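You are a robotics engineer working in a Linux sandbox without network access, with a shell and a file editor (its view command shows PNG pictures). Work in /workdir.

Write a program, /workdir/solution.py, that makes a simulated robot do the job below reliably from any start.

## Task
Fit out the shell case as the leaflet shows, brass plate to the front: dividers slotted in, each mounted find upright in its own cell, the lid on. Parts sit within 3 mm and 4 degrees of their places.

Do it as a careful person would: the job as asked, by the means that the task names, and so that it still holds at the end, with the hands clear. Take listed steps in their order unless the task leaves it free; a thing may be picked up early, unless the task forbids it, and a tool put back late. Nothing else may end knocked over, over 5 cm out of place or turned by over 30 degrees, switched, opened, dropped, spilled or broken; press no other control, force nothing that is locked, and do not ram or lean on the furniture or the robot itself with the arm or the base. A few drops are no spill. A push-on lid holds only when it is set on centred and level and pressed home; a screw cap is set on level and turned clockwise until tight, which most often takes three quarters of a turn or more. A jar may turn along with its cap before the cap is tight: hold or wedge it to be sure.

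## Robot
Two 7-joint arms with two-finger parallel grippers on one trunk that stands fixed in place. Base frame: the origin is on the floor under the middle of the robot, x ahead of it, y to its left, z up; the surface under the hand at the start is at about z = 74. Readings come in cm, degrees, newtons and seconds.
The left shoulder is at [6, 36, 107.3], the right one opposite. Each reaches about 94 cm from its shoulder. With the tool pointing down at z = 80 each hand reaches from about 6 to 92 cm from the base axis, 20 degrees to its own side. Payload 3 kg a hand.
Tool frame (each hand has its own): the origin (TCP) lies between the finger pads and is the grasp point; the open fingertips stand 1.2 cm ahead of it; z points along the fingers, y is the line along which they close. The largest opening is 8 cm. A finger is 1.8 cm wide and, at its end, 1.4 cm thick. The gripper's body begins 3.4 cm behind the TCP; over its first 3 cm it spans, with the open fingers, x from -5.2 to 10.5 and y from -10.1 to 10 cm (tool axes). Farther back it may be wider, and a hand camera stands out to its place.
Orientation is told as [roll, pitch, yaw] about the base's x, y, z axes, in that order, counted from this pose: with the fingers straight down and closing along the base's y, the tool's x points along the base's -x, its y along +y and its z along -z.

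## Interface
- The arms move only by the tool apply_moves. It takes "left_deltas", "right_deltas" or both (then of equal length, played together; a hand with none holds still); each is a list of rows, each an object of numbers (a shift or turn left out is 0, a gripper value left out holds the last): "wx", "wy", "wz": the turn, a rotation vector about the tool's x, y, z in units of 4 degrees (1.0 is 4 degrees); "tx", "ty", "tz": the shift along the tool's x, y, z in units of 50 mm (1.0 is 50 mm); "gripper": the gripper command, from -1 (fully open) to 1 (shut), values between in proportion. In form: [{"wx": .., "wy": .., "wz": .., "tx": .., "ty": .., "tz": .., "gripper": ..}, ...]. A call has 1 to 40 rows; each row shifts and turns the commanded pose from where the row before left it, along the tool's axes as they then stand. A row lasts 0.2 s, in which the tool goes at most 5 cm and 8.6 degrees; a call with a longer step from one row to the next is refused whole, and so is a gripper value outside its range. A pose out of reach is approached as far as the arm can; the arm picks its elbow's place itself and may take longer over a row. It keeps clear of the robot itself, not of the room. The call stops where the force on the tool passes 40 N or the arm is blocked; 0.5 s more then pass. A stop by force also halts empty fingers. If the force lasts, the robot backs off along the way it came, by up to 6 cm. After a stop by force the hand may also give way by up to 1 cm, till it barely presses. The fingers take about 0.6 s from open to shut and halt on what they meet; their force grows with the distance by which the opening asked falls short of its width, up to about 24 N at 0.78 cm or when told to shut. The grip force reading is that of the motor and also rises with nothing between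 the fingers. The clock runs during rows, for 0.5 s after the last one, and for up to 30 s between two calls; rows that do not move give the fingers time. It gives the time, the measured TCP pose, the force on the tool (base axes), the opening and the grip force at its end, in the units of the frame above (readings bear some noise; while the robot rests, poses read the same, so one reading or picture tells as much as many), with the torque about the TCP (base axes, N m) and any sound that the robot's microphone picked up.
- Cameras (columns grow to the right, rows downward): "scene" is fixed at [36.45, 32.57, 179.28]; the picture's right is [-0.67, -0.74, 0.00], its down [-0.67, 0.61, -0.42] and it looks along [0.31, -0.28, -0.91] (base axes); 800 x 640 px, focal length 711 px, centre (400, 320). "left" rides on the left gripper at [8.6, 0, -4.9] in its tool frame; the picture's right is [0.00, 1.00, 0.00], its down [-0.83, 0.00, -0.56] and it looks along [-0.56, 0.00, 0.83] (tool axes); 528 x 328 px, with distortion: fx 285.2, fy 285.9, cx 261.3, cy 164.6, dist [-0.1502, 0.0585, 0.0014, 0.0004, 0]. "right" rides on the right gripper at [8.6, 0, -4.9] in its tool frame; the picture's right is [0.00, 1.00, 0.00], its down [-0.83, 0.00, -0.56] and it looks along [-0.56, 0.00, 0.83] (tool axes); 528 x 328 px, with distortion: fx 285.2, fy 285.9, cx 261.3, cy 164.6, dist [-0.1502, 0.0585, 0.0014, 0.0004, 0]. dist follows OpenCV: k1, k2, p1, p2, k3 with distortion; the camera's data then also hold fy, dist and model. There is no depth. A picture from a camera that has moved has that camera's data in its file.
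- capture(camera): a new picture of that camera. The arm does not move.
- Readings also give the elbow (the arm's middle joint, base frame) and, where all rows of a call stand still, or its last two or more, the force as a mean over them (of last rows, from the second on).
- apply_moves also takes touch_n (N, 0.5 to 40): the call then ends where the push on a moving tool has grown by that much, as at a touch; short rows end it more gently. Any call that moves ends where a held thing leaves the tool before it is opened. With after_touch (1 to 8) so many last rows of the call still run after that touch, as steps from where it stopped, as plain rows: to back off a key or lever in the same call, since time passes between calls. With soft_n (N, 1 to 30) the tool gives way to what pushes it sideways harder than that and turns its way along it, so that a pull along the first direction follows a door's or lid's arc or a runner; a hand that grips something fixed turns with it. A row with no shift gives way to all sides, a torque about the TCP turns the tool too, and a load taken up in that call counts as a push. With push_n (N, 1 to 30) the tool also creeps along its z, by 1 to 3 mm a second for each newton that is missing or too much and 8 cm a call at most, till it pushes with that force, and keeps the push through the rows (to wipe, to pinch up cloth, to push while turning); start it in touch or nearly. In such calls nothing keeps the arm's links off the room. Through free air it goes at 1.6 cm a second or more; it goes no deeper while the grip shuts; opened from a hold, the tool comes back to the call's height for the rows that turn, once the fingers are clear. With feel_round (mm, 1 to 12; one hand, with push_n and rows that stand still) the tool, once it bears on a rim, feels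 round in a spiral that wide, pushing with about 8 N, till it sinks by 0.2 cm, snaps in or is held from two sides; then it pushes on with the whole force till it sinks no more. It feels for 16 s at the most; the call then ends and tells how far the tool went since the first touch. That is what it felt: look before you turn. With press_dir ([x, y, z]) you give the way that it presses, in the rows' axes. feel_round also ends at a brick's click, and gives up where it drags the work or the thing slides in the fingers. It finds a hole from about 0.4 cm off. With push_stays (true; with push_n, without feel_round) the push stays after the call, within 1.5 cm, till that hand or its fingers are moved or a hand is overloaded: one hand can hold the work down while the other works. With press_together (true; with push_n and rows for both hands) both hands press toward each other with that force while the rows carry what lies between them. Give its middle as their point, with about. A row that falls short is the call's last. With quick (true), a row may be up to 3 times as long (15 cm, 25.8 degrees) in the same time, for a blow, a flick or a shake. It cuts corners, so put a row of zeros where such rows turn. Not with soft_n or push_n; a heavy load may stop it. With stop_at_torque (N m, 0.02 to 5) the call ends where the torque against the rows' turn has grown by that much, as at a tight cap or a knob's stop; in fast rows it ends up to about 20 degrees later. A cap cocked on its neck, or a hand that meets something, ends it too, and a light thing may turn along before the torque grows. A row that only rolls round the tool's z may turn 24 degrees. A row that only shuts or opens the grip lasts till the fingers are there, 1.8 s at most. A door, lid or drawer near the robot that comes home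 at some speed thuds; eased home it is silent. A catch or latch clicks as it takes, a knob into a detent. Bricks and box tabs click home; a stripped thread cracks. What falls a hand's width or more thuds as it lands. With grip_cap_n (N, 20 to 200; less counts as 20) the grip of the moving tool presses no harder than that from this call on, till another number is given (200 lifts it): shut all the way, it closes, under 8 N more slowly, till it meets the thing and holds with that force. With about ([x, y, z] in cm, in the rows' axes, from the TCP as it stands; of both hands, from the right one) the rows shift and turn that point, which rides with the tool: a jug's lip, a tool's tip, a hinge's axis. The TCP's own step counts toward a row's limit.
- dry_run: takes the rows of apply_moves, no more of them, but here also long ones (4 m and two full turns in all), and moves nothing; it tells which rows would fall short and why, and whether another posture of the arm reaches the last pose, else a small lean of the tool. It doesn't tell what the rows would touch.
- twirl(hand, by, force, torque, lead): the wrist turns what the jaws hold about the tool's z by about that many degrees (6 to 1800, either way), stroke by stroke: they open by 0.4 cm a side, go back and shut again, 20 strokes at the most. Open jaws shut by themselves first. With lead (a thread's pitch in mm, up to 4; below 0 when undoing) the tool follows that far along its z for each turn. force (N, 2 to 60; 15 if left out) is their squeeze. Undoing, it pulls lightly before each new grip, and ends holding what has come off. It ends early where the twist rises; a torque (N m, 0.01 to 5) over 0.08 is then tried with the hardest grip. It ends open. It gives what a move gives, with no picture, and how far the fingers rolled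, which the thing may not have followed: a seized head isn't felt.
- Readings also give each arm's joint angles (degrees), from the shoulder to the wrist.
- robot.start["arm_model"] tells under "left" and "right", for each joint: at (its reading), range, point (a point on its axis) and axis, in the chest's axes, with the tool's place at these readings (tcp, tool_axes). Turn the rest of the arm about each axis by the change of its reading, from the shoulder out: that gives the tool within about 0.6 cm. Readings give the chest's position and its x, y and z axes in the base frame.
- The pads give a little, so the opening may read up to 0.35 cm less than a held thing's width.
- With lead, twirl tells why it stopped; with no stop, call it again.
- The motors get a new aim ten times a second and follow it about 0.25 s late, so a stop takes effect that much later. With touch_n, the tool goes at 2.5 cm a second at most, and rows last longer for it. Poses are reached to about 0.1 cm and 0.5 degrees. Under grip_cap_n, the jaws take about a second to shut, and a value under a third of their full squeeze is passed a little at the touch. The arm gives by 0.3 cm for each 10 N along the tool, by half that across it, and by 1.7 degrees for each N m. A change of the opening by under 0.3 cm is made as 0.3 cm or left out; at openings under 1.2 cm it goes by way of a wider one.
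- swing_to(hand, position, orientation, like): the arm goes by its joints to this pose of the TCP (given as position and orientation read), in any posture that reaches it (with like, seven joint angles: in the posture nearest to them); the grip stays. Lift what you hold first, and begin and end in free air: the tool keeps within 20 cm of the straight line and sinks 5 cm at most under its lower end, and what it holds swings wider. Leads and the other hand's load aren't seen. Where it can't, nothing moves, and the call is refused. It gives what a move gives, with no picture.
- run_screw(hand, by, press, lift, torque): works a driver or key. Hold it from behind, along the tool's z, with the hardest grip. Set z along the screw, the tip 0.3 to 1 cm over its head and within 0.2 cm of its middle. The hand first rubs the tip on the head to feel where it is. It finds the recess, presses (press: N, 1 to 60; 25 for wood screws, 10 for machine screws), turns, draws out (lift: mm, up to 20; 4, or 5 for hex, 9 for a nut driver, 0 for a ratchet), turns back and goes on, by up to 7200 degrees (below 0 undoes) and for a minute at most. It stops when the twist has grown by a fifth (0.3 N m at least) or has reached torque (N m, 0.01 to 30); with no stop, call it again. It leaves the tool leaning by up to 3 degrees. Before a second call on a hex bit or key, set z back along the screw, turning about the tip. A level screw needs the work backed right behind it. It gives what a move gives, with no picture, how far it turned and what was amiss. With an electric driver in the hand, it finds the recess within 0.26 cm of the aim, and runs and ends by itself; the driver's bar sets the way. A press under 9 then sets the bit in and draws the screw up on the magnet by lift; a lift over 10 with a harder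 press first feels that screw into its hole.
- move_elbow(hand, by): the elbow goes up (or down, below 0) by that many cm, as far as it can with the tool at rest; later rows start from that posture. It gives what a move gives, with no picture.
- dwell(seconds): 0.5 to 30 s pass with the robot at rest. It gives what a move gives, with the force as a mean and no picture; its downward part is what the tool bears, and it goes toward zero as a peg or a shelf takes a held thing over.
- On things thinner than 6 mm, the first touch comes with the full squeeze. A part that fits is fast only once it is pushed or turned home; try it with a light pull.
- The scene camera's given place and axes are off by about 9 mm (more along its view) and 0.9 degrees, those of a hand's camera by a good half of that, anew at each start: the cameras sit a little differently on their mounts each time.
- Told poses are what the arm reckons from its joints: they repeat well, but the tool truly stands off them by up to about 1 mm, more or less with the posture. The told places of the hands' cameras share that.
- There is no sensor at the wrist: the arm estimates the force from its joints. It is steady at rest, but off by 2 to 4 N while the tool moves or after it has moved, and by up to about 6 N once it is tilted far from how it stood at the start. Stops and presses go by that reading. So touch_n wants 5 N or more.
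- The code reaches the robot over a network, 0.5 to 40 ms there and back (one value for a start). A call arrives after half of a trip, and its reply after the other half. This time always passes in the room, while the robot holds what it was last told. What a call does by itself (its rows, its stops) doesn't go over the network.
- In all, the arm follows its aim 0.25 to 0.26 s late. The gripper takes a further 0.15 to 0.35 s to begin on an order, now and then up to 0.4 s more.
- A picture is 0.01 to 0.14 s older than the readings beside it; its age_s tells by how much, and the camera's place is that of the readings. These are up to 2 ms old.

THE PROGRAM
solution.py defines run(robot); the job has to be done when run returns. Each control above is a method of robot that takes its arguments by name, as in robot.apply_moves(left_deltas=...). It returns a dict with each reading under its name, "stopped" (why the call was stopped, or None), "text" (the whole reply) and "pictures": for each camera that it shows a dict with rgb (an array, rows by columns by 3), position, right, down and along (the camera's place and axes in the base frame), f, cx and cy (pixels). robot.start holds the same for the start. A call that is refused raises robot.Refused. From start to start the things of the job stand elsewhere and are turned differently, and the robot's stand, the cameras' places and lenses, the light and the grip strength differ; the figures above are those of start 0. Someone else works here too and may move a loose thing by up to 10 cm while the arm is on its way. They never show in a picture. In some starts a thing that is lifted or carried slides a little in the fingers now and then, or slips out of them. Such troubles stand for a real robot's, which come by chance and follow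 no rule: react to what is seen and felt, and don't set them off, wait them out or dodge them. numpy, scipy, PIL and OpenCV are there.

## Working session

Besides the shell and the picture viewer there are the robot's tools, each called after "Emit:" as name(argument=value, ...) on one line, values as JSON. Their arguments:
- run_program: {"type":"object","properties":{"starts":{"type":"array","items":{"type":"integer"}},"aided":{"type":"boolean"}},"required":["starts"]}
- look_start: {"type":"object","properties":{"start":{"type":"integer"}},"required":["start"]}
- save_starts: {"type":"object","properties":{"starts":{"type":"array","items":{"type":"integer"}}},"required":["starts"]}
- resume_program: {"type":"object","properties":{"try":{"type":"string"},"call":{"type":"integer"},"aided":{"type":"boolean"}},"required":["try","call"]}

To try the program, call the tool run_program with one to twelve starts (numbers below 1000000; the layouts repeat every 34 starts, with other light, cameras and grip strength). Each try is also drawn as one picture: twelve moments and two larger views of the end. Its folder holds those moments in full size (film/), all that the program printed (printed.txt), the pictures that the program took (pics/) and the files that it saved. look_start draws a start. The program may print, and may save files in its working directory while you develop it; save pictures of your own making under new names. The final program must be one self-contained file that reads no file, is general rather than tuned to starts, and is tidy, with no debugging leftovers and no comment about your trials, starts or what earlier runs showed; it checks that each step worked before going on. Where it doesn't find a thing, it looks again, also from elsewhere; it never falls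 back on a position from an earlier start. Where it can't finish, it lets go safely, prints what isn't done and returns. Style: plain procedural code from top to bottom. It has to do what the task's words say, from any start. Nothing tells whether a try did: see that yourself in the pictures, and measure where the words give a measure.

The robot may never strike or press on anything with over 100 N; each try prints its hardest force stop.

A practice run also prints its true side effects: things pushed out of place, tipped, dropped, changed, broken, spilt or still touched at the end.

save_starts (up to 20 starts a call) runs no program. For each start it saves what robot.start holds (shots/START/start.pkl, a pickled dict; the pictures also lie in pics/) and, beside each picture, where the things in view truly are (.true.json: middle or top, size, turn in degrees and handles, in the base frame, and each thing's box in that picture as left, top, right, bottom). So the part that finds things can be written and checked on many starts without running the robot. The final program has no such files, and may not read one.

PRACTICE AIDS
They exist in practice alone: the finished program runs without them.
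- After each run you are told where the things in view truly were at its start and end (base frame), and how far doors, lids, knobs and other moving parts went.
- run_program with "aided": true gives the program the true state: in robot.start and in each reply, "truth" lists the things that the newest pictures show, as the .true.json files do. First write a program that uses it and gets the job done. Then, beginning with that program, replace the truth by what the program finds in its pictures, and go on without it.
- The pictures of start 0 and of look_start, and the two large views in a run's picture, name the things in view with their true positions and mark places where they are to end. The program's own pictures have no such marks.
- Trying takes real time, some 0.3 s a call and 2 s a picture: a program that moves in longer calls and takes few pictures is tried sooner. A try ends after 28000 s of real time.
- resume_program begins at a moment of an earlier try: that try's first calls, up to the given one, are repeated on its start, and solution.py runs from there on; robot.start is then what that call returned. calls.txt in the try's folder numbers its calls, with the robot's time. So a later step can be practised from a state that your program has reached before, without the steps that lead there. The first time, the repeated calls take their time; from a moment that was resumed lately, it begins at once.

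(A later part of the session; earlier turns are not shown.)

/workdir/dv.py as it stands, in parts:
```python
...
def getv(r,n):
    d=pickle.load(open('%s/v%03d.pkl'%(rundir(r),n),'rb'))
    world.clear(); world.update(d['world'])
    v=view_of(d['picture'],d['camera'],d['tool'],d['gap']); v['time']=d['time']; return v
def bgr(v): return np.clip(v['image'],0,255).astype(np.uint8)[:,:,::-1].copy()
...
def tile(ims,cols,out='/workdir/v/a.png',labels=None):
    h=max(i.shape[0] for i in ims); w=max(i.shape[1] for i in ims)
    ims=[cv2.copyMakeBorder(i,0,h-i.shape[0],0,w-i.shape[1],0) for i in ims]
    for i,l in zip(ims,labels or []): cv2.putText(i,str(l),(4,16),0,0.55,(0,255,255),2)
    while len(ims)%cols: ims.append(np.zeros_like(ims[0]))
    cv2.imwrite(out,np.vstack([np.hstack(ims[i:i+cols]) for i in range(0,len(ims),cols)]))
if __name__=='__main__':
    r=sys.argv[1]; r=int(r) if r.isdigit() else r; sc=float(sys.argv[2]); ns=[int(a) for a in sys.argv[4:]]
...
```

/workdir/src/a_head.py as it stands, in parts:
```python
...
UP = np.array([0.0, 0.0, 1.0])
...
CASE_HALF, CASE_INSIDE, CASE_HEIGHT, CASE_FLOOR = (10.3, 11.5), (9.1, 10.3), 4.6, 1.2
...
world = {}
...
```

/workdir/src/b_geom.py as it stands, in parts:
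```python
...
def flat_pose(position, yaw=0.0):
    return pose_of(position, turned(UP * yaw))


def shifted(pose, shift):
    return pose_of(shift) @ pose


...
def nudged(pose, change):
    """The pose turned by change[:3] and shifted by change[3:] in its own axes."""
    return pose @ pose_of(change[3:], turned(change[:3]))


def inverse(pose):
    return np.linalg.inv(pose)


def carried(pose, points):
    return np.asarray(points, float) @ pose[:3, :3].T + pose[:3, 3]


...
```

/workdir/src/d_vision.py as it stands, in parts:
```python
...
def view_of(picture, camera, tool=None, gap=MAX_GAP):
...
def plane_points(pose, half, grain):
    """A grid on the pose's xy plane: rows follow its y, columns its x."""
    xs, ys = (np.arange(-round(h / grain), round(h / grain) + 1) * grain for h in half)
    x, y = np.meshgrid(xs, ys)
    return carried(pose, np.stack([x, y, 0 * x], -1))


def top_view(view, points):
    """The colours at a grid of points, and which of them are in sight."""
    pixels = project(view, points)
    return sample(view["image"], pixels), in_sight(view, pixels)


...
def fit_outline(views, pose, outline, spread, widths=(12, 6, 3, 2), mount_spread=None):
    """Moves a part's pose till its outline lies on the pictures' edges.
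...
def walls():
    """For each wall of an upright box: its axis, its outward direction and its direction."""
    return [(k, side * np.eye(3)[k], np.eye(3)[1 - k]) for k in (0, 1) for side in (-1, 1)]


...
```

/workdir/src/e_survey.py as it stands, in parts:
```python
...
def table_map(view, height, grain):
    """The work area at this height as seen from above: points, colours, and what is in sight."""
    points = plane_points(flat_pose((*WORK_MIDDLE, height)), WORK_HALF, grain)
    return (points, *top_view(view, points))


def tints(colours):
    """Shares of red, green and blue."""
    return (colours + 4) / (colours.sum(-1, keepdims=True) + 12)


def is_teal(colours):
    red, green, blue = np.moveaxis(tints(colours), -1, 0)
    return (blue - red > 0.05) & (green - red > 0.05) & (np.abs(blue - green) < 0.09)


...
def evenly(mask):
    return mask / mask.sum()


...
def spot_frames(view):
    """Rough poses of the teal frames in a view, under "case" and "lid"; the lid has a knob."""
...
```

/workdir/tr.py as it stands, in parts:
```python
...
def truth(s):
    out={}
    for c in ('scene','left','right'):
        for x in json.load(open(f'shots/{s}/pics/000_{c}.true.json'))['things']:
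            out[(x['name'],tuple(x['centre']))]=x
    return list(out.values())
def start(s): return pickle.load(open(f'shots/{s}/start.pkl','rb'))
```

Emit:
run_program(starts=[1,8,26,64], aided=true)

```text
start 1: the program ran to its end; ended at 121 s after 80 calls; force stops 0; side effects: none; picture: runs/011_start1/film.png
truly, at the start (base frame, cm): long divider middle [85.4, 34.3, 76.1], turned -86.0 degrees; short divider middle [86.7, -25.4, 76.1], turned -93.0 degrees; long divider middle [90.2, 34.6, 76.1], turned -86.0 degrees; short divider middle [91.5, -25.7, 76.1], turned -93.0 degrees; mounted pink scallop middle [72.0, -32.4, 75.8], turned -93.0 degrees; mounted green sea glass middle [60.5, -15.1, 75.6], turned -147.0 degrees; mounted white sand dollar middle [79.9, -25.1, 75.7], turned -93.0 degrees; mounted brown cockle middle [65.0, -35.3, 75.9], turned -61.0 degrees; mounted orange starfish middle [79.3, -19.5, 75.8], turned -95.0 degrees; mounted purple scallop middle [68.1, -19.6, 75.8], turned -37.0 degrees; mounted blue sea glass middle [79.5, -32.9, 75.6], turned -70.0 degrees; mounted beige whelk middle [72.5, -13.4, 76.1], turned 100.0 degrees; mounted yellow cockle middle [74.2, -26.7, 75.9], turned 80.0 degrees; glazed case lid middle [70.5, 33.3, 76.5], turned -86.0 degrees; mounted shell board middle [76.9, -24.9, 74.8], turned -93.0 degrees
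truly, at the end (base frame, cm): long divider middle [85.4, 34.3, 76.1], turned -86.0 degrees; short divider middle [86.7, -25.4, 76.1], turned -93.0 degrees; long divider middle [90.2, 34.6, 76.1], turned -86.0 degrees; short divider middle [91.5, -25.7, 76.1], turned -93.0 degrees; mounted pink scallop middle [72.0, -32.4, 75.8], turned -93.0 degrees; mounted green sea glass middle [60.5, -15.1, 75.6], turned -147.0 degrees; mounted white sand dollar middle [79.9, -25.1, 75.7], turned -93.0 degrees; mounted brown cockle middle [65.0, -35.3, 75.9], turned -61.0 degrees; mounted orange starfish middle [79.3, -19.5, 75.8], turned -95.0 degrees; mounted purple scallop middle [68.1, -19.6, 75.8], turned -37.0 degrees; mounted blue sea glass middle [79.5, -32.9, 75.6], turned -70.0 degrees; mounted beige whelk middle [72.5, -13.4, 76.1], turned 100.0 degrees; mounted yellow cockle middle [74.2, -26.7, 75.9], turned 80.0 degrees; glazed case lid middle [70.5, 33.3, 76.5], turned -86.0 degrees; case lid board middle [75.7, 33.7, 74.8], turned -86.0 degrees
right 0.9740034662045061 [ 0.43  0.15 -0.55  0.24 -0.35 -0.59] [78.87 4.45 74.00 | y -0.06 t 0.00 0.00]
left 0.987991718426501 [-0.36  0.44  0.26  0.1   0.59 -0.  ] [78.84 4.44 74.00 | y 0.10 t 0.00 0.00]

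start 8: the program ran to its end; ended at 124 s after 80 calls; force stops 0; side effects: none; picture: runs/011_start8/film.png
truly, at the start (base frame, cm): long divider middle [81.6, 33.3, 76.1], turned -93.0 degrees; short divider middle [82.6, -23.5, 76.1], turned -90.0 degrees; long divider middle [86.4, 33.1, 76.1], turned -93.0 degrees; short divider middle [87.4, -23.5, 76.1], turned -90.0 degrees; mounted pink scallop middle [66.2, -29.5, 75.8], turned 179.0 degrees; mounted green sea glass middle [56.5, -6.7, 74.8], turned 119.0 degrees; mounted white sand dollar middle [75.8, -23.5, 75.7], turned -90.0 degrees; mounted brown cockle middle [55.9, -31.3, 75.9], turned -1.0 degrees; mounted orange starfish middle [75.6, -11.7, 75.8], turned -130.0 degrees; mounted purple scallop middle [56.8, -24.7, 75.8], turned 6.0 degrees; mounted blue sea glass middle [75.8, -31.3, 75.6], turned -67.0 degrees; mounted beige whelk middle [65.1, -12.1, 76.1], turned 154.0 degrees; mounted yellow cockle middle [68.3, -23.5, 75.9], turned -113.0 degrees; glazed case lid middle [66.6, 34.1, 76.5], turned -93.0 degrees; shell case middle [73.8, 4.5, 76.3], turned -90.0 degrees; case lid board middle [71.8, 33.8, 74.8], turned -93.0 degrees
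truly, at the end (base frame, cm): long divider middle [81.6, 33.3, 76.1], turned -93.0 degrees; short divider middle [82.6, -23.5, 76.1], turned -90.0 degrees; long divider middle [86.4, 33.1, 76.1], turned -93.0 degrees; short divider middle [87.4, -23.5, 76.1], turned -90.0 degrees; mounted pink scallop middle [66.2, -29.5, 75.8], turned 179.0 degrees; mounted green sea glass middle [56.5, -6.7, 74.8], turned 119.0 degrees; mounted white sand dollar middle [75.8, -23.5, 75.7], turned -90.0 degrees; mounted brown cockle middle [55.9, -31.3, 75.9], turned -1.0 degrees; mounted orange starfish middle [75.6, -11.7, 75.8], turned -130.0 degrees; mounted purple scallop middle [56.8, -24.7, 75.8], turned 6.0 degrees; mounted blue sea glass middle [75.8, -31.3, 75.6], turned -67.0 degrees; mounted beige whelk middle [65.1, -12.1, 76.1], turned 154.0 degrees; mounted yellow cockle middle [68.3, -23.5, 75.9], turned -113.0 degrees; glazed case lid middle [66.6, 34.1, 76.5], turned -93.0 degrees; case lid board middle [71.8, 33.8, 74.8], turned -93.0 degrees; mounted shell board middle [72.8, -23.5, 74.8], turned -90.0 degrees
right 0.9713701431492843 [-0.28 -0.07  0.2  -0.14  0.22 -0.05] [73.74 4.57 74.01 | y -0.18 t 0.00 0.00]
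left 0.973609419407227 [-0.05 -0.13 -0.15 -0.48 -0.24 -0.6 ] [73.69 4.49 74.02 | y 0.14 t 0.00 0.00]

start 26: the program ran to its end; ended at 123 s after 80 calls; force stops 0; side effects: none; picture: runs/011_start26/film.png
truly, at the start (base frame, cm): long divider middle [81.9, 30.8, 76.1], turned -93.0 degrees; short divider middle [82.6, -23.5, 76.1], turned -90.0 degrees; long divider middle [86.7, 30.6, 76.1], turned -93.0 degrees; short divider middle [87.4, -23.5, 76.1], turned -90.0 degrees; mounted pink scallop middle [63.8, -29.8, 75.8], turned 90.0 degrees; mounted green sea glass middle [56.5, -9.9, 75.5], turned 48.0 degrees; mounted white sand dollar middle [78.6, -22.5, 75.7], turned 59.0 degrees; mounted brown cockle middle [54.6, -31.0, 75.6], turned -68.0 degrees; mounted orange starfish middle [77.3, -12.1, 75.8], turned -45.0 degrees; mounted purple scallop middle [56.2, -23.8, 75.8], turned -152.0 degrees; mounted blue sea glass middle [70.3, -30.6, 75.6], turned -155.0 degrees; mounted beige whelk middle [68.3, -15.7, 76.1], turned -44.0 degrees; mounted yellow cockle middle [71.0, -23.9, 75.9], turned 24.0 degrees; glazed case lid middle [66.9, 31.6, 76.5], turned -93.0 degrees; case lid board middle [72.1, 31.3, 74.8], turned -93.0 degrees; shell case middle [73.8, 4.5, 76.3], turned -90.0 degrees
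truly, at the end (base frame, cm): long divider middle [81.9, 30.8, 76.1], turned -93.0 degrees; short divider middle [82.6, -23.5, 76.1], turned -90.0 degrees; long divider middle [86.7, 30.6, 76.1], turned -93.0 degrees; short divider middle [87.4, -23.5, 76.1], turned -90.0 degrees; mounted pink scallop middle [63.8, -29.8, 75.8], turned 90.0 degrees; mounted green sea glass middle [56.5, -9.9, 75.5], turned 48.0 degrees; mounted white sand dollar middle [78.6, -22.5, 75.7], turned 59.0 degrees; mounted brown cockle middle [54.6, -31.0, 75.6], turned -68.0 degrees; mounted orange starfish middle [77.3, -12.1, 75.8], turned -45.0 degrees; mounted purple scallop middle [56.2, -23.8, 75.8], turned -152.0 degrees; mounted blue sea glass middle [70.3, -30.6, 75.6], turned -155.0 degrees; mounted beige whelk middle [68.3, -15.7, 76.1], turned -44.0 degrees; mounted yellow cockle middle [71.0, -23.9, 75.9], turned 24.0 degrees; glazed case lid middle [66.9, 31.6, 76.5], turned -93.0 degrees; case lid board middle [72.1, 31.3, 74.8], turned -93.0 degrees; mounted shell board middle [72.8, -23.5, 74.8], turned -90.0 degrees
right 0.26345004269854827 [-0.47  1.5  -1.15 -0.65  0.12  0.35] [78.69 5.01 74.00 | y 1.18 t 0.00 0.00]
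left 0.3836969946480033 [ 0.03  0.62 -0.28 -0.38 -0.21  0.14] [79.67 4.74 74.00 | y 1.03 t 0.00 0.00]

start 64: the program ran to its end; ended at 121 s after 80 calls; force stops 0; side effects: none; picture: runs/011_start64/film.png
truly, at the start (base frame, cm): long divider middle [81.0, 41.9, 76.1], turned -95.0 degrees; short divider middle [82.6, -13.5, 76.1], turned -90.0 degrees; long divider middle [85.7, 41.5, 76.1], turned -95.0 degrees; short divider middle [87.4, -13.5, 76.1], turned -90.0 degrees; mounted pink scallop middle [68.3, -21.3, 75.8], turned -90.0 degrees; mounted green sea glass middle [59.2, -0.6, 75.6], turned -78.0 degrees; mounted white sand dollar middle [75.8, -13.5, 75.7], turned -90.0 degrees; mounted brown cockle middle [61.6, -25.1, 75.9], turned -155.0 degrees; mounted orange starfish middle [75.8, -5.7, 75.8], turned -113.0 degrees; mounted purple scallop middle [55.0, -13.7, 75.6], turned -165.0 degrees; mounted blue sea glass middle [77.7, -21.7, 75.6], turned 151.0 degrees; mounted beige whelk middle [68.3, -5.7, 76.1], turned -44.0 degrees; mounted yellow cockle middle [69.3, -12.3, 75.9], turned -161.0 degrees; glazed case lid middle [66.0, 43.3, 76.5], turned -95.0 degrees; shell case middle [73.8, 14.5, 76.3], turned -90.0 degrees; case lid board middle [71.2, 42.9, 74.8], turned -95.0 degrees
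truly, at the end (base frame, cm): long divider middle [81.0, 41.9, 76.1], turned -95.0 degrees; short divider middle [82.6, -13.5, 76.1], turned -90.0 degrees; long divider middle [85.7, 41.5, 76.1], turned -95.0 degrees; short divider middle [87.4, -13.5, 76.1], turned -90.0 degrees; mounted pink scallop middle [68.3, -21.3, 75.8], turned -90.0 degrees; mounted green sea glass middle [59.2, -0.6, 75.6], turned -78.0 degrees; mounted white sand dollar middle [74.3, -17.3, 75.7], turned -86.0 degrees; mounted brown cockle middle [61.6, -25.1, 75.9], turned -155.0 degrees; mounted orange starfish middle [75.8, -5.7, 75.8], turned -113.0 degrees; mounted purple scallop middle [55.0, -13.7, 75.6], turned -165.0 degrees; mounted blue sea glass middle [77.7, -21.7, 75.6], turned 151.0 degrees; mounted beige whelk middle [68.3, -5.7, 76.1], turned -44.0 degrees; mounted yellow cockle middle [69.3, -12.3, 75.9], turned -161.0 degrees; glazed case lid middle [66.0, 43.3, 76.5], turned -95.0 degrees; case lid board middle [71.2, 42.9, 74.8], turned -95.0 degrees
right 0.9706405693950177 [-0.19  0.15 -0.41  0.93  0.17  0.09] [73.80 14.54 74.00 | y -0.02 t 0.00 0.00]
left 0.9841677364142063 [ 0.06 -0.03  0.47 -0.56 -0.11  0.31] [73.87 14.46 74.01 | y 0.02 t 0.00 0.00]
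```

```bash
cd /workdir && python3 dv.py 10 0.75 4 7 8 9 10 11 12 13 14 15 16 17 18 19 20 21 22 23 29 30 31 32 33 34
```

```text
(no output)
```

View /workdir/v/a.png

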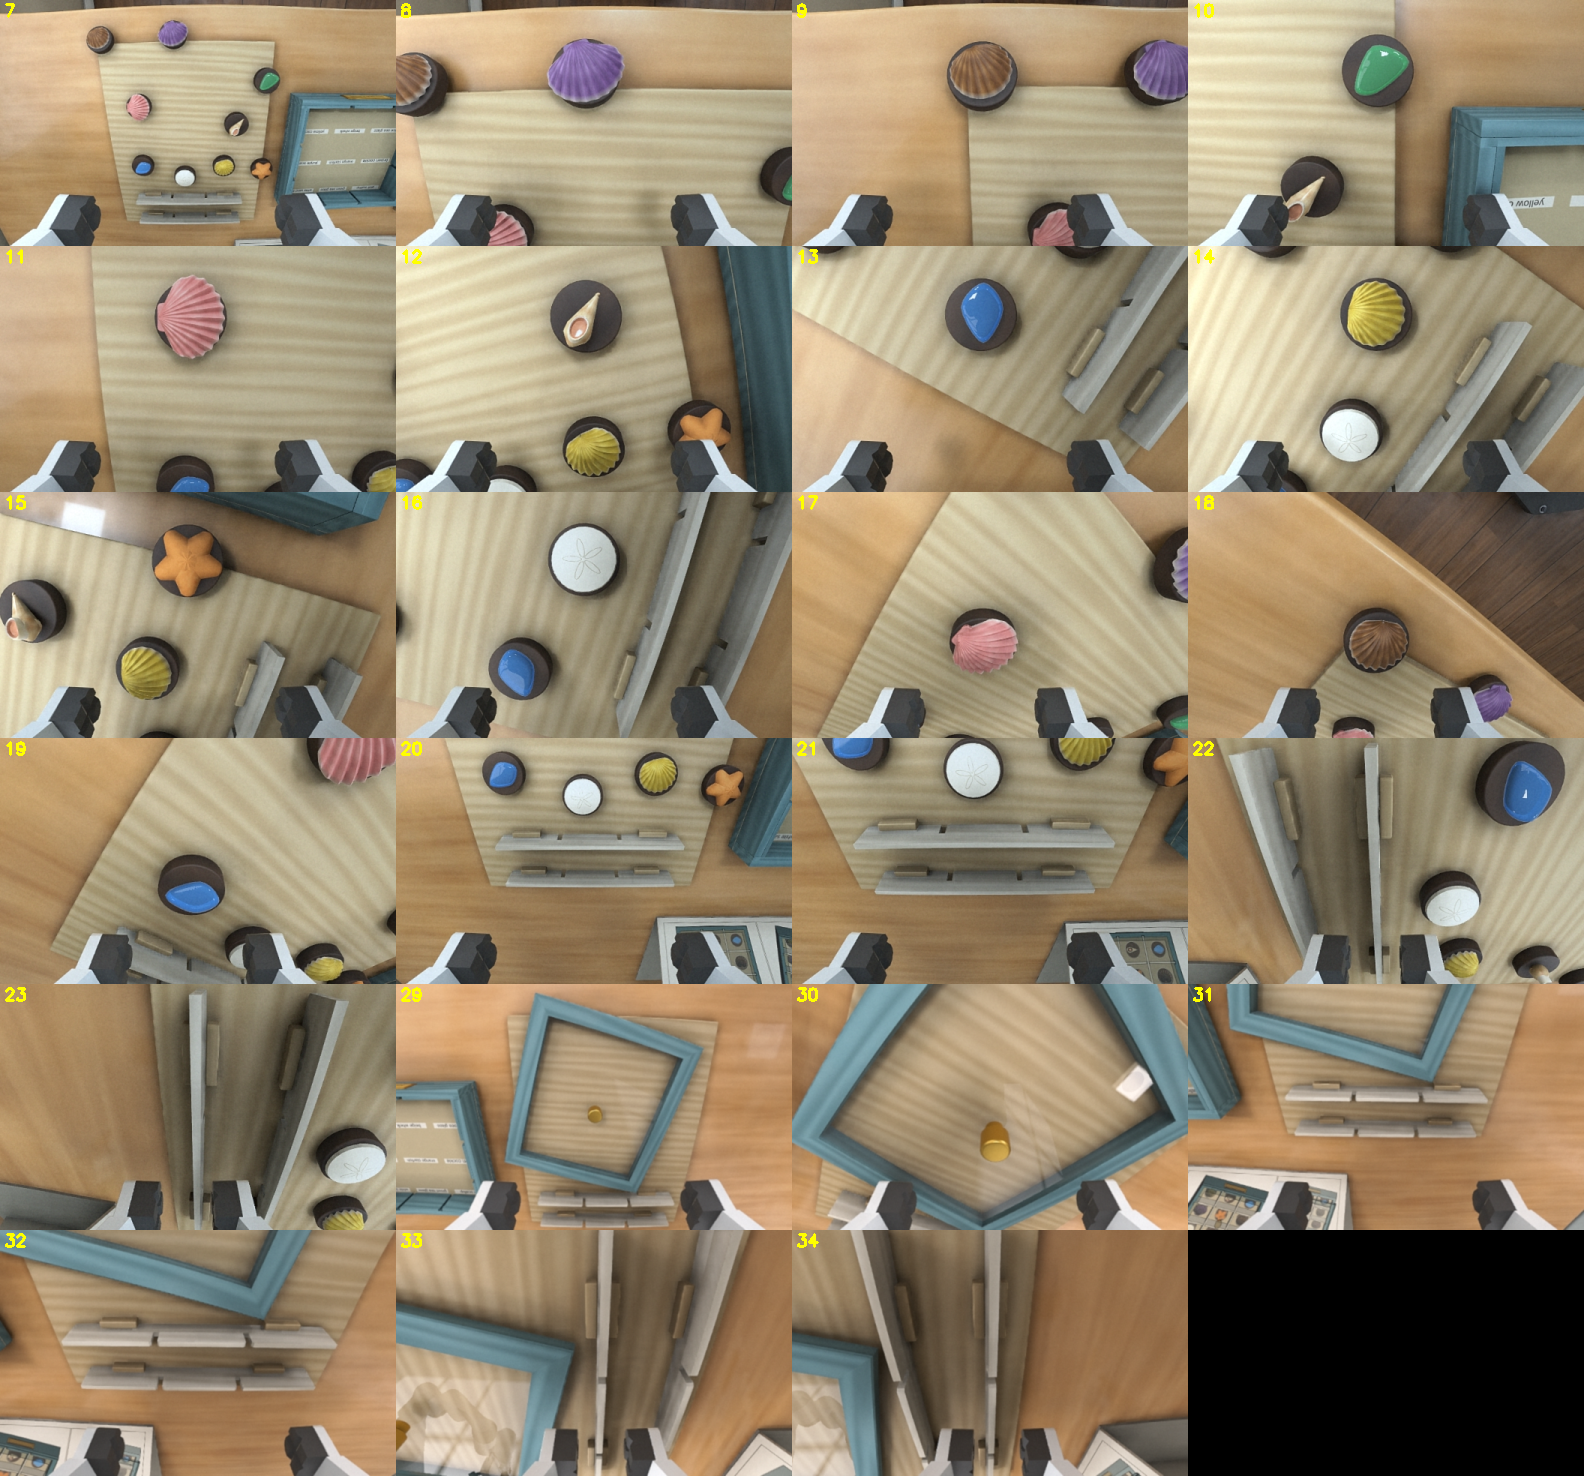

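```bash
cd /workdir && cat > t6.py <<'E'
from dv import *
RUNS=['runs/010_start16','runs/011_start1','runs/011_start8','runs/011_start64']
NAMES=["pink scallop","green sea glass","white sand dollar","brown cockle","orange starfish","purple scallop","blue sea glass","beige whelk","yellow cockle"]
def tops(kind='top'):
    for r in RUNS:
        for n in range(8,20):
            try: v=getv(r,n)
            except Exception: continue
            if not world['tag'].startswith(kind): continue
            name=world['tag'].split('mounted ')[1]
            t=[x for x in world['truth'] if name in x['name']]
            if not t: continue
            yield r,n,v,name,t[0]
if __name__=='__main__':
    ims={}
    for r,n,v,name,t in tops():
        P=flat_pose(t['centre'][:2]+[t['centre'][2]-t['size'][2]/2+1.4],t['yaw']+90)
        c,_=top_view(v,plane_points(P,(2.4,2.4),0.027))
        im=np.ascontiguousarray(np.clip(c,0,255).astype(np.uint8)[::-1,:,::-1]); cv2.putText(im,str(t['tilt']),(2,14),0,.5,(0,255,255),1)
        ims[r,name]=im
    z=np.zeros_like(im)
    tile([ims.get((r,n),z) for r in RUNS for n in NAMES],9)
E
python3 t6.py
```

```text
(no output)
```

View /workdir/v/a.png

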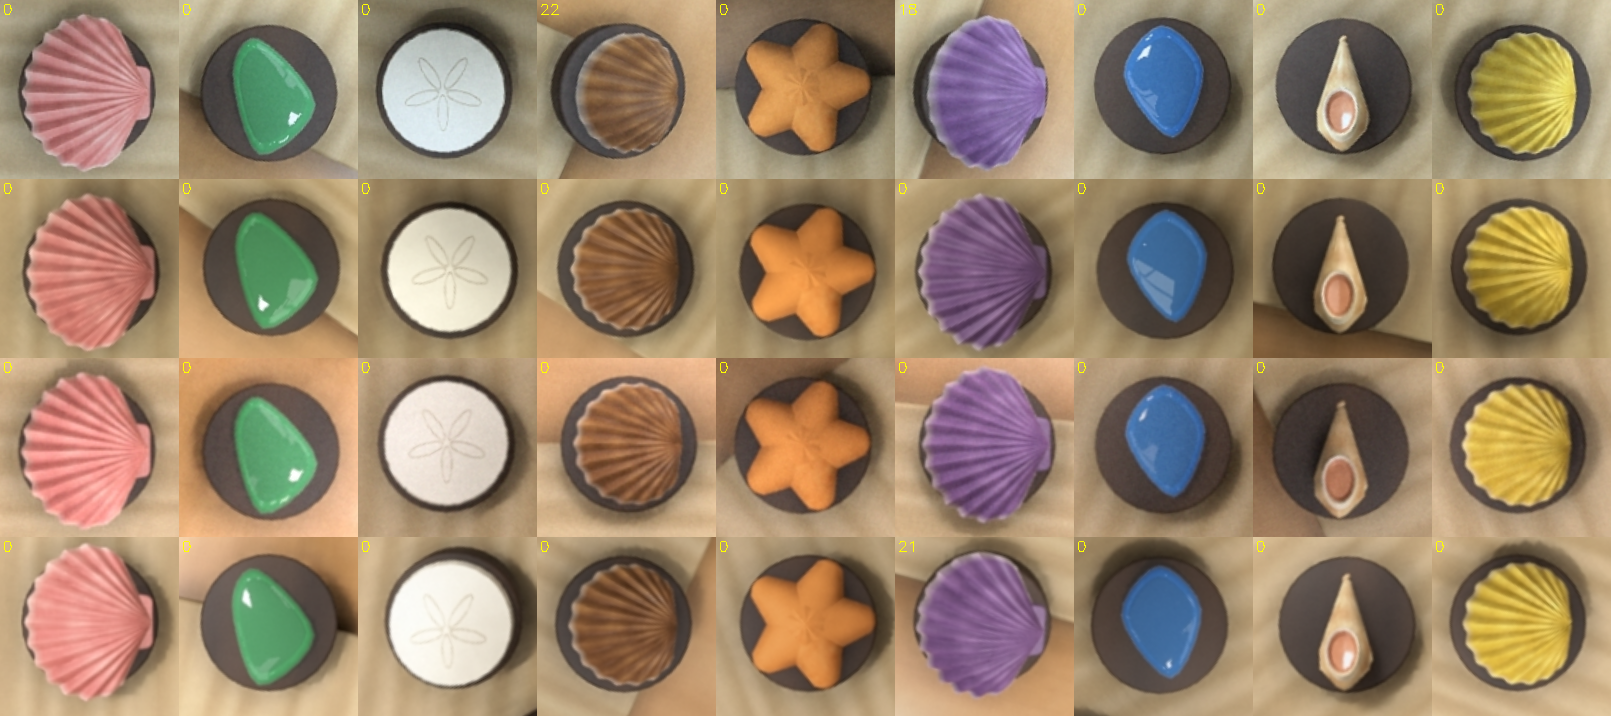

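```bash
cd /workdir && cat > t7.py <<'E'
from dv import *
# colour profile across the lid frame: for each side and view print where teal starts/ends as (offset at z=74.8, slope)
for r,n in (('runs/010_start16',29),('runs/010_start16',30),('runs/010_start16',32),('runs/010_start16',33),('runs/011_start8',29),('runs/011_start8',30),('runs/011_start1',29),('runs/011_start1',30)):
    v=getv(r,n); t=[x for x in world['T0'] if 'case lid'==x['name'][-8:]][0]
    P=flat_pose(t['centre'][:2]+[74.8],t['yaw']+90); eye=carried(inverse(P),v['pose'][:3,3])
    for k,out,al in walls():
        u=np.arange(-5,5,0.02); a=np.arange(-4,4.1,0.25)
        pts=(CASE_HALF[k]+u)[None,:,None]*out+a[:,None,None]*al
        c,seen=top_view(v,carried(P,pts)); w=(tints(c)[...,2]-tints(c)[...,0])
        cnt=seen.sum(0); prof=(w*seen).sum(0)/np.maximum(cnt,1); prof[cnt<8]=np.nan
        teal=prof>0.0
        if not teal.any(): continue
        i0,i1=np.flatnonzero(teal)[[0,-1]]
        f=lambda i,j:(u[i] if 0<=j<len(u) and np.isfinite(prof[j]) else np.nan)
        e=eye@out-CASE_HALF[k]
        a0,a1=f(i0,i0-1),f(i1,i1+1)
        print(r[-8:],n,'side',k,int(out.sum()),'inner %.2f slope %.2f | outer %.2f slope %.2f'%(a0,(a0-e)/eye[2],a1,(a1-e)/eye[2]))
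tile([cv2.resize(bgr(getv('runs/011_start8',n)),None,fx=1.5,fy=1.5) for n in (29,30,32,33)],2)
E
python3 t7.py
```

```text
_start16 29 side 0 -1 inner -1.94 slope 0.18 | outer 0.32 slope 0.27
_start16 29 side 0 1 inner -1.86 slope 0.44 | outer 0.76 slope 0.54
_start16 29 side 1 -1 inner -1.98 slope 0.72 | outer 1.06 slope 0.84
_start16 29 side 1 1 inner -1.96 slope -0.01 | outer 0.18 slope 0.07
_start16 30 side 0 -1 inner -1.96 slope 0.14 | outer 0.46 slope 0.33
_start16 30 side 0 1 inner -1.88 slope 1.24 | outer 2.24 slope 1.58
_start16 30 side 1 -1 inner -1.94 slope 1.27 | outer 2.22 slope 1.61
_start16 30 side 1 1 inner -1.84 slope 0.31 | outer 0.80 slope 0.52
_start16 32 side 1 -1 inner -2.02 slope 0.26 | outer 0.54 slope 0.43
_start16 33 side 0 -1 inner -1.66 slope 2.29 | outer nan slope nan
_start16 33 side 0 1 inner -3.22 slope -0.85 | outer -0.34 slope -0.59
_start16 33 side 1 -1 inner -2.26 slope -0.13 | outer nan slope nan
1_start8 29 side 0 -1 inner -2.12 slope -0.09 | outer 0.08 slope -0.01
1_start8 29 side 0 1 inner -1.98 slope 0.69 | outer 1.06 slope 0.80
1_start8 29 side 1 -1 inner -1.86 slope 0.32 | outer 0.64 slope 0.41
1_start8 29 side 1 1 inner -1.96 slope 0.38 | outer 0.64 slope 0.48
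1_start8 30 side 0 -1 inner -1.90 slope 0.18 | outer 0.60 slope 0.38
1_start8 30 side 0 1 inner -1.96 slope 1.14 | outer 2.06 slope 1.46
1_start8 30 side 1 -1 inner -1.92 slope 0.23 | outer 0.66 slope 0.43
1_start8 30 side 1 1 inner -1.90 slope 1.29 | outer 2.26 slope 1.62
1_start1 29 side 0 -1 inner -2.08 slope -0.05 | outer 0.04 slope 0.03
1_start1 29 side 0 1 inner -1.82 slope 0.67 | outer 1.02 slope 0.78
1_start1 29 side 1 -1 inner -1.78 slope 0.39 | outer 0.64 slope 0.48
1_start1 29 side 1 1 inner -1.88 slope 0.33 | outer 0.54 slope 0.42
1_start1 30 side 0 -1 inner -1.88 slope 0.22 | outer 0.60 slope 0.42
1_start1 30 side 0 1 inner -1.86 slope 1.13 | outer 1.98 slope 1.44
1_start1 30 side 1 -1 inner -1.70 slope 1.24 | outer 2.22 slope 1.55
1_start1 30 side 1 1 inner -1.96 slope 0.31 | outer 0.70 slope 0.52
```

View /workdir/v/a.png

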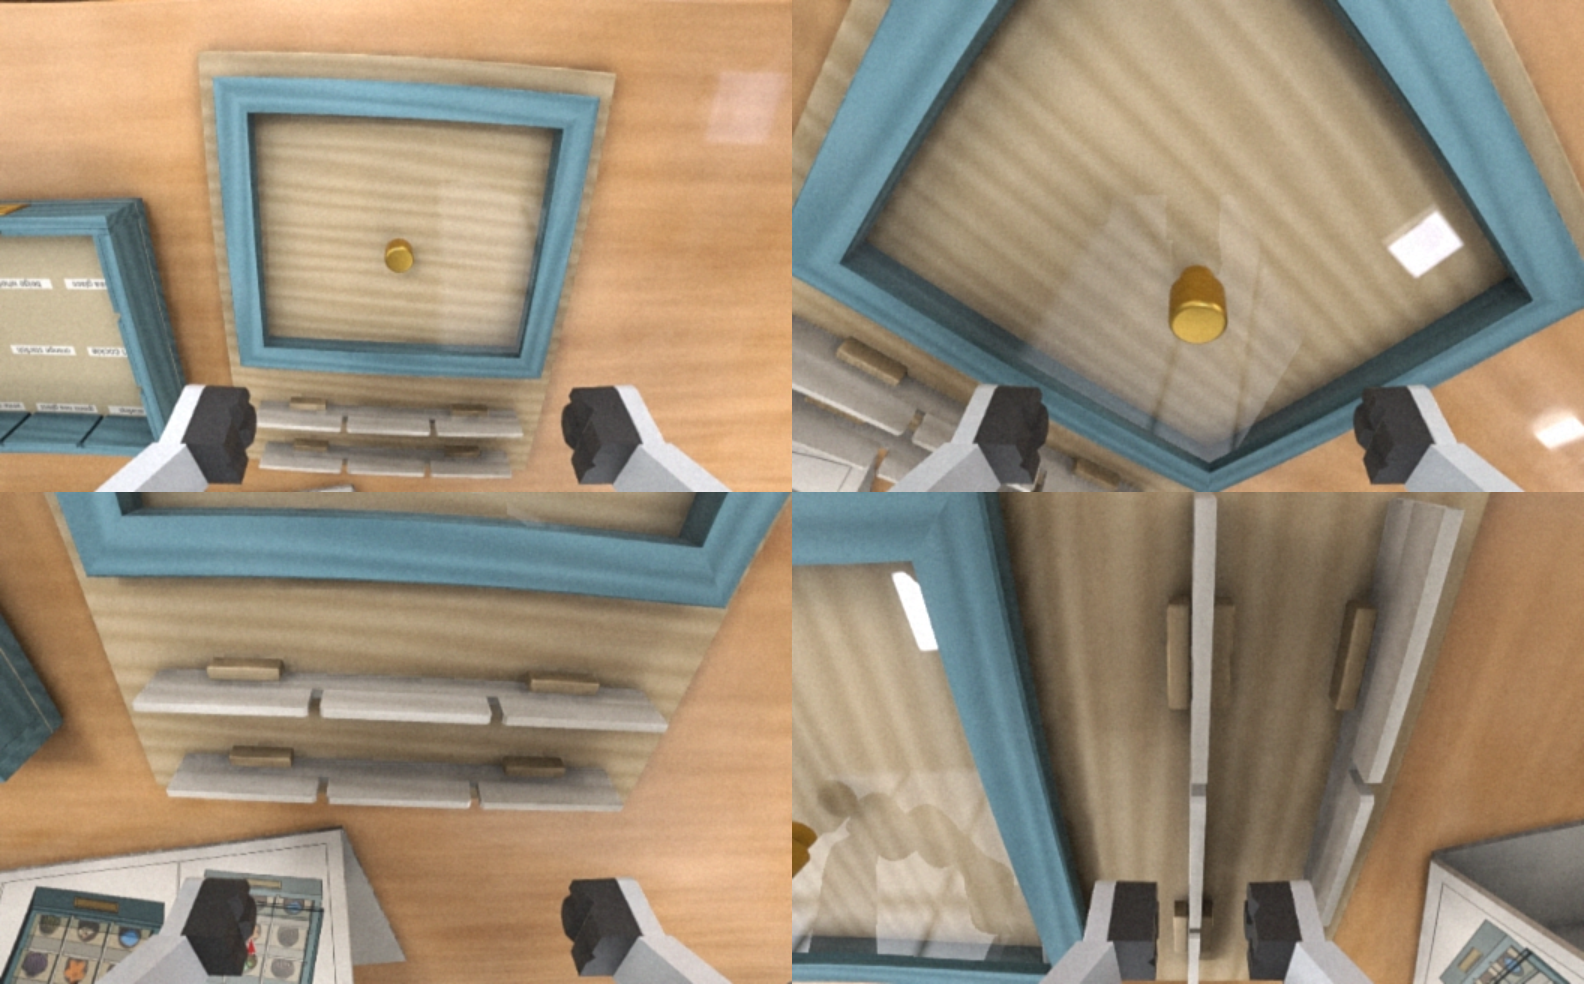

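```bash
cd /workdir
cat > t8.py <<'E'
from t6 import *
FELT=np.array([170,157,122.])
def gains(r,n):
    out=[]
    for k in range(n,n+5):
        v=getv(r,k); v0=v
        case=getv(r,n+5) and world['case']
        col,seen=top_view(v0,plane_points(shifted(case,UP*1.2),(6,7),0.3)); felt=np.median(col[seen],0); out.append(felt)
    return np.array(out)
for r in RUNS:
    g=gains(r,2); print(r,'\n',np.c_[g,tints(g)*100])
E
python3 t8.py
```

```text
runs/010_start16 
 [[177.43 175.38 150.08  35.24  34.84  29.92]
 [129.   126.74 104.09  35.77  35.16  29.07]
 [150.04 147.97 123.76  35.51  35.04  29.45]
 [177.06 175.69 150.66  35.13  34.86  30.01]
 [177.29 175.83 151.25  35.11  34.83  30.07]]
runs/011_start1 
 [[169.38 155.59 117.72  38.13  35.1   26.77]
 [143.12 129.5   96.44  38.61  35.03  26.36]
 [133.   120.25  89.61  38.61  35.01  26.38]
 [171.49 157.62 119.81  38.07  35.07  26.86]
 [169.   154.98 117.37  38.16  35.07  26.77]]
runs/011_start8 
 [[179.86 161.59 132.08  37.87  34.1   28.03]
 [158.86 140.75 109.83  38.64  34.35  27.01]
 [142.7  126.15  98.41  38.68  34.32  27.  ]
 [209.82 188.75 155.38  37.78  34.06  28.16]
 [195.19 175.3  144.7   37.78  34.01  28.21]]
runs/011_start64 
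 [[172.2  158.21 127.58  37.49  34.51  28.  ]
 [148.56 134.18 102.38  38.42  34.8   26.79]
 [137.13 123.72  94.15  38.45  34.8   26.74]
 [188.04 172.   138.81  37.59  34.45  27.96]
 [200.67 183.27 147.94  37.63  34.43  27.94]]
```

```bash
cd /workdir && cat > data.py <<'E'
"""offline access to recorded views, white-balanced and with final calibration"""
from dv import *
import dv, tr
FELT=np.array([170,157,122.])
RUNS=['runs/010_start16','runs/011_start1','runs/011_start8','runs/011_start64']
NAMES=["pink scallop","green sea glass","white sand dollar","brown cockle","orange starfish","purple scallop","blue sea glass","beige whelk","yellow cockle"]
_g={}
def gain_of(v,case):
    col,seen=top_view(v,plane_points(shifted(case,UP*1.2),(6,7),0.3)); g=FELT/np.median(col[seen],0); return (g/g.mean()).astype(np.float32)
def getw(r,n):
    if r not in _g:
        N=len(glob.glob(r+'/v*.pkl')); getv(r,N); case=world['case']; mount=dict(world['mount']); g={}
        for k in range(1,N+1):
            v=getv(r,k)
            if v['camera'] not in g:
                v['pose']=nudged(v['told'],mount[v['camera']]); c=case if v['camera']!='scene' else spot_frames(v)['case']
                g[v['camera']]=gain_of(v,c)
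        _g[r]=g
    v=getv(r,n); v['image']=v['image']*_g[r][v['camera']]; return v
def views(prefix,runs=RUNS):
    for r in runs:
        for n in range(1,len(glob.glob(r+'/v*.pkl'))+1):
            getv(r,n)
            if prefix in world['tag']: yield r,n,getw(r,n)
def true_find(name,T=None):
    t=[x for x in (T or world['truth']) if name in x['name']]
    return t[0] if t else None
def find_pose(t): return flat_pose(t['centre'][:2]+[t['centre'][2]-t['size'][2]/2],t['yaw']+90)
def shot(s):
    world.update(mount={c: np.zeros(6) for c in ("left", "right", "scene")}, gains={c: np.ones(3, np.float32) for c in ("left", "right", "scene")})
    v=view_of(tr.start(s)['pictures']['scene'],'scene'); T=tr.truth(s); f=spot_frames(v)
    S=sorted([t for t in T if 'short' in t['name']],key=lambda t:t['centre'][0])
    if 'case' not in f: return None,T
    c,sh,_=fit_outline([v],f['case'],case_outline,(0,0,3,2,2,0),(10,6,3,2))
    t=[x for x in T if x['name']=='shell case']
    if sh<0.6 or not t: return None,T
    if sh>0.85: v['image']*=gain_of(v,c)
    v['pose']=flat_pose(t[0]['centre'][:2]+[74],0)@inverse(c)@v['pose']
    return v,T
E
cat > t9.py <<'E'
from data import *
def maps(v,grain=0.15):
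    points,colours,seen=table_map(v,76.2,grain)
    value=colours.max(-1); level=np.median(value[seen&~is_teal(colours)&(np.abs(points[...,0]-70)<16)])
    dark=np.clip((0.6-value/level)/0.15,0,1)*~is_teal(colours)
    x,y,_=np.moveaxis(plane_points(np.eye(4),(3.2,3.2),grain),-1,0); r=np.hypot(x,y)
    mean=lambda a,m: cv2.filter2D(a.astype(np.float32),-1,evenly(m).astype(np.float32))
    w=(1.02-dark)
    shell=mean(colours*w[...,None],r<1.0)/mean(w,r<1.0)[...,None]
    return points,np.dstack([tints(shell)[...,[0,2]],shell.max(-1)/level,mean(dark,(r>1.1)&(r<2.1)),mean(dark,(r>2.6)&(r<3.1))]),seen
D={n:{'scene':[],'over':[],'top':[],'hover':[]} for n in NAMES}
def add(v,T,kind,only=None):
    p,f,seen=maps(v)
    for n in NAMES:
        t=true_find(n,T)
        if t is None or (only and n not in only): continue
        i=np.unravel_index(np.linalg.norm(p[...,:2]-t['centre'][:2],axis=-1).argmin(),seen.shape)
        if seen[i]: D[n][kind].append(f[i])
for s in range(40):
    v,T=shot(s)
    if v is not None: add(v,T,'scene')
for kind,tag in (('over','overview'),('top','top '),('hover','hover m')):
    for r,n,v in views(tag):
        if kind=='over' and world['tag']!='overview': continue
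        add(v,world['truth'],kind,None if kind=='over' else world['tag'])
for n in NAMES:
    for k,a in D[n].items():
        if a: a=np.array(a); print('%-18s %-6s'%(n,k),len(a),np.median(a,0),'spread',(np.percentile(a,90,0)-np.percentile(a,10,0))/2)
E
python3 t9.py
```

```text
pink scallop       scene  21 [0.45 0.26 1.13 0.06 0.  ] spread [0.01 0.01 0.13 0.03 0.01]
pink scallop       over   4 [ 0.45  0.27  1.2   0.03 -0.  ] spread [0.   0.   0.04 0.03 0.  ]
pink scallop       top    4 [0.45 0.26 1.12 0.07 0.  ] spread [0.   0.   0.01 0.02 0.  ]
pink scallop       hover  4 [0.45 0.26 1.08 0.07 0.03] spread [0.01 0.   0.05 0.01 0.02]
green sea glass    scene  21 [0.26 0.3  0.88 0.52 0.  ] spread [0.02 0.01 0.11 0.18 0.01]
green sea glass    over   4 [0.26 0.3  0.8  0.53 0.  ] spread [0.   0.   0.03 0.1  0.  ]
green sea glass    top    4 [0.26 0.3  0.76 0.5  0.  ] spread [0.   0.   0.03 0.06 0.  ]
white sand dollar  scene  21 [0.35 0.31 1.4  0.12 0.  ] spread [0.01 0.01 0.08 0.08 0.  ]
white sand dollar  over   4 [0.35 0.31 1.26 0.1  0.01] spread [0.   0.   0.01 0.04 0.02]
white sand dollar  top    4 [0.35 0.31 1.33 0.17 0.  ] spread [0.   0.   0.04 0.03 0.  ]
brown cockle       scene  21 [0.46 0.22 0.72 0.29 0.  ] spread [0.03 0.03 0.08 0.15 0.05]
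brown cockle       over   4 [0.46 0.22 0.76 0.24 0.  ] spread [0.   0.   0.02 0.04 0.  ]
brown cockle       top    4 [0.46 0.21 0.69 0.33 0.  ] spread [0.   0.   0.03 0.03 0.  ]
brown cockle       hover  4 [0.45 0.23 0.63 0.35 0.04] spread [0.   0.   0.01 0.03 0.01]
orange starfish    scene  21 [0.5  0.17 1.31 0.25 0.  ] spread [0.01 0.01 0.08 0.07 0.01]
orange starfish    over   4 [0.49 0.18 1.24 0.21 0.01] spread [0.01 0.   0.04 0.05 0.08]
orange starfish    top    4 [0.5  0.17 1.26 0.35 0.  ] spread [0.   0.   0.05 0.03 0.01]
purple scallop     scene  21 [0.36 0.37 0.75 0.14 0.  ] spread [0.01 0.01 0.08 0.07 0.  ]
purple scallop     over   4 [0.36 0.37 0.76 0.1  0.  ] spread [0.   0.   0.01 0.04 0.  ]
purple scallop     top    4 [0.36 0.37 0.72 0.11 0.  ] spread [0.   0.   0.03 0.02 0.  ]
blue sea glass     scene  21 [0.22 0.45 0.92 0.6  0.  ] spread [0.01 0.01 0.2  0.15 0.01]
blue sea glass     over   4 [0.21 0.46 0.9  0.58 0.05] spread [0.   0.   0.07 0.09 0.03]
blue sea glass     top    4 [0.21 0.46 0.86 0.57 0.  ] spread [0.   0.   0.05 0.04 0.  ]
blue sea glass     hover  4 [0.2  0.46 0.99 0.53 0.02] spread [0.   0.   0.05 0.04 0.03]
beige whelk        scene  21 [0.4  0.26 1.09 0.62 0.  ] spread [0.01 0.01 0.08 0.05 0.03]
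beige whelk        over   4 [0.4  0.26 1.06 0.59 0.  ] spread [0.   0.   0.03 0.01 0.  ]
beige whelk        top    4 [0.41 0.26 1.09 0.57 0.  ] spread [0.01 0.01 0.05 0.05 0.  ]
yellow cockle      scene  21 [0.45 0.16 1.13 0.23 0.  ] spread [0.01 0.01 0.09 0.08 0.  ]
yellow cockle      over   4 [0.45 0.16 1.13 0.2  0.  ] spread [0.   0.   0.05 0.06 0.01]
yellow cockle      top    4 [0.45 0.16 1.07 0.29 0.  ] spread [0.   0.   0.03 0.03 0.  ]
```

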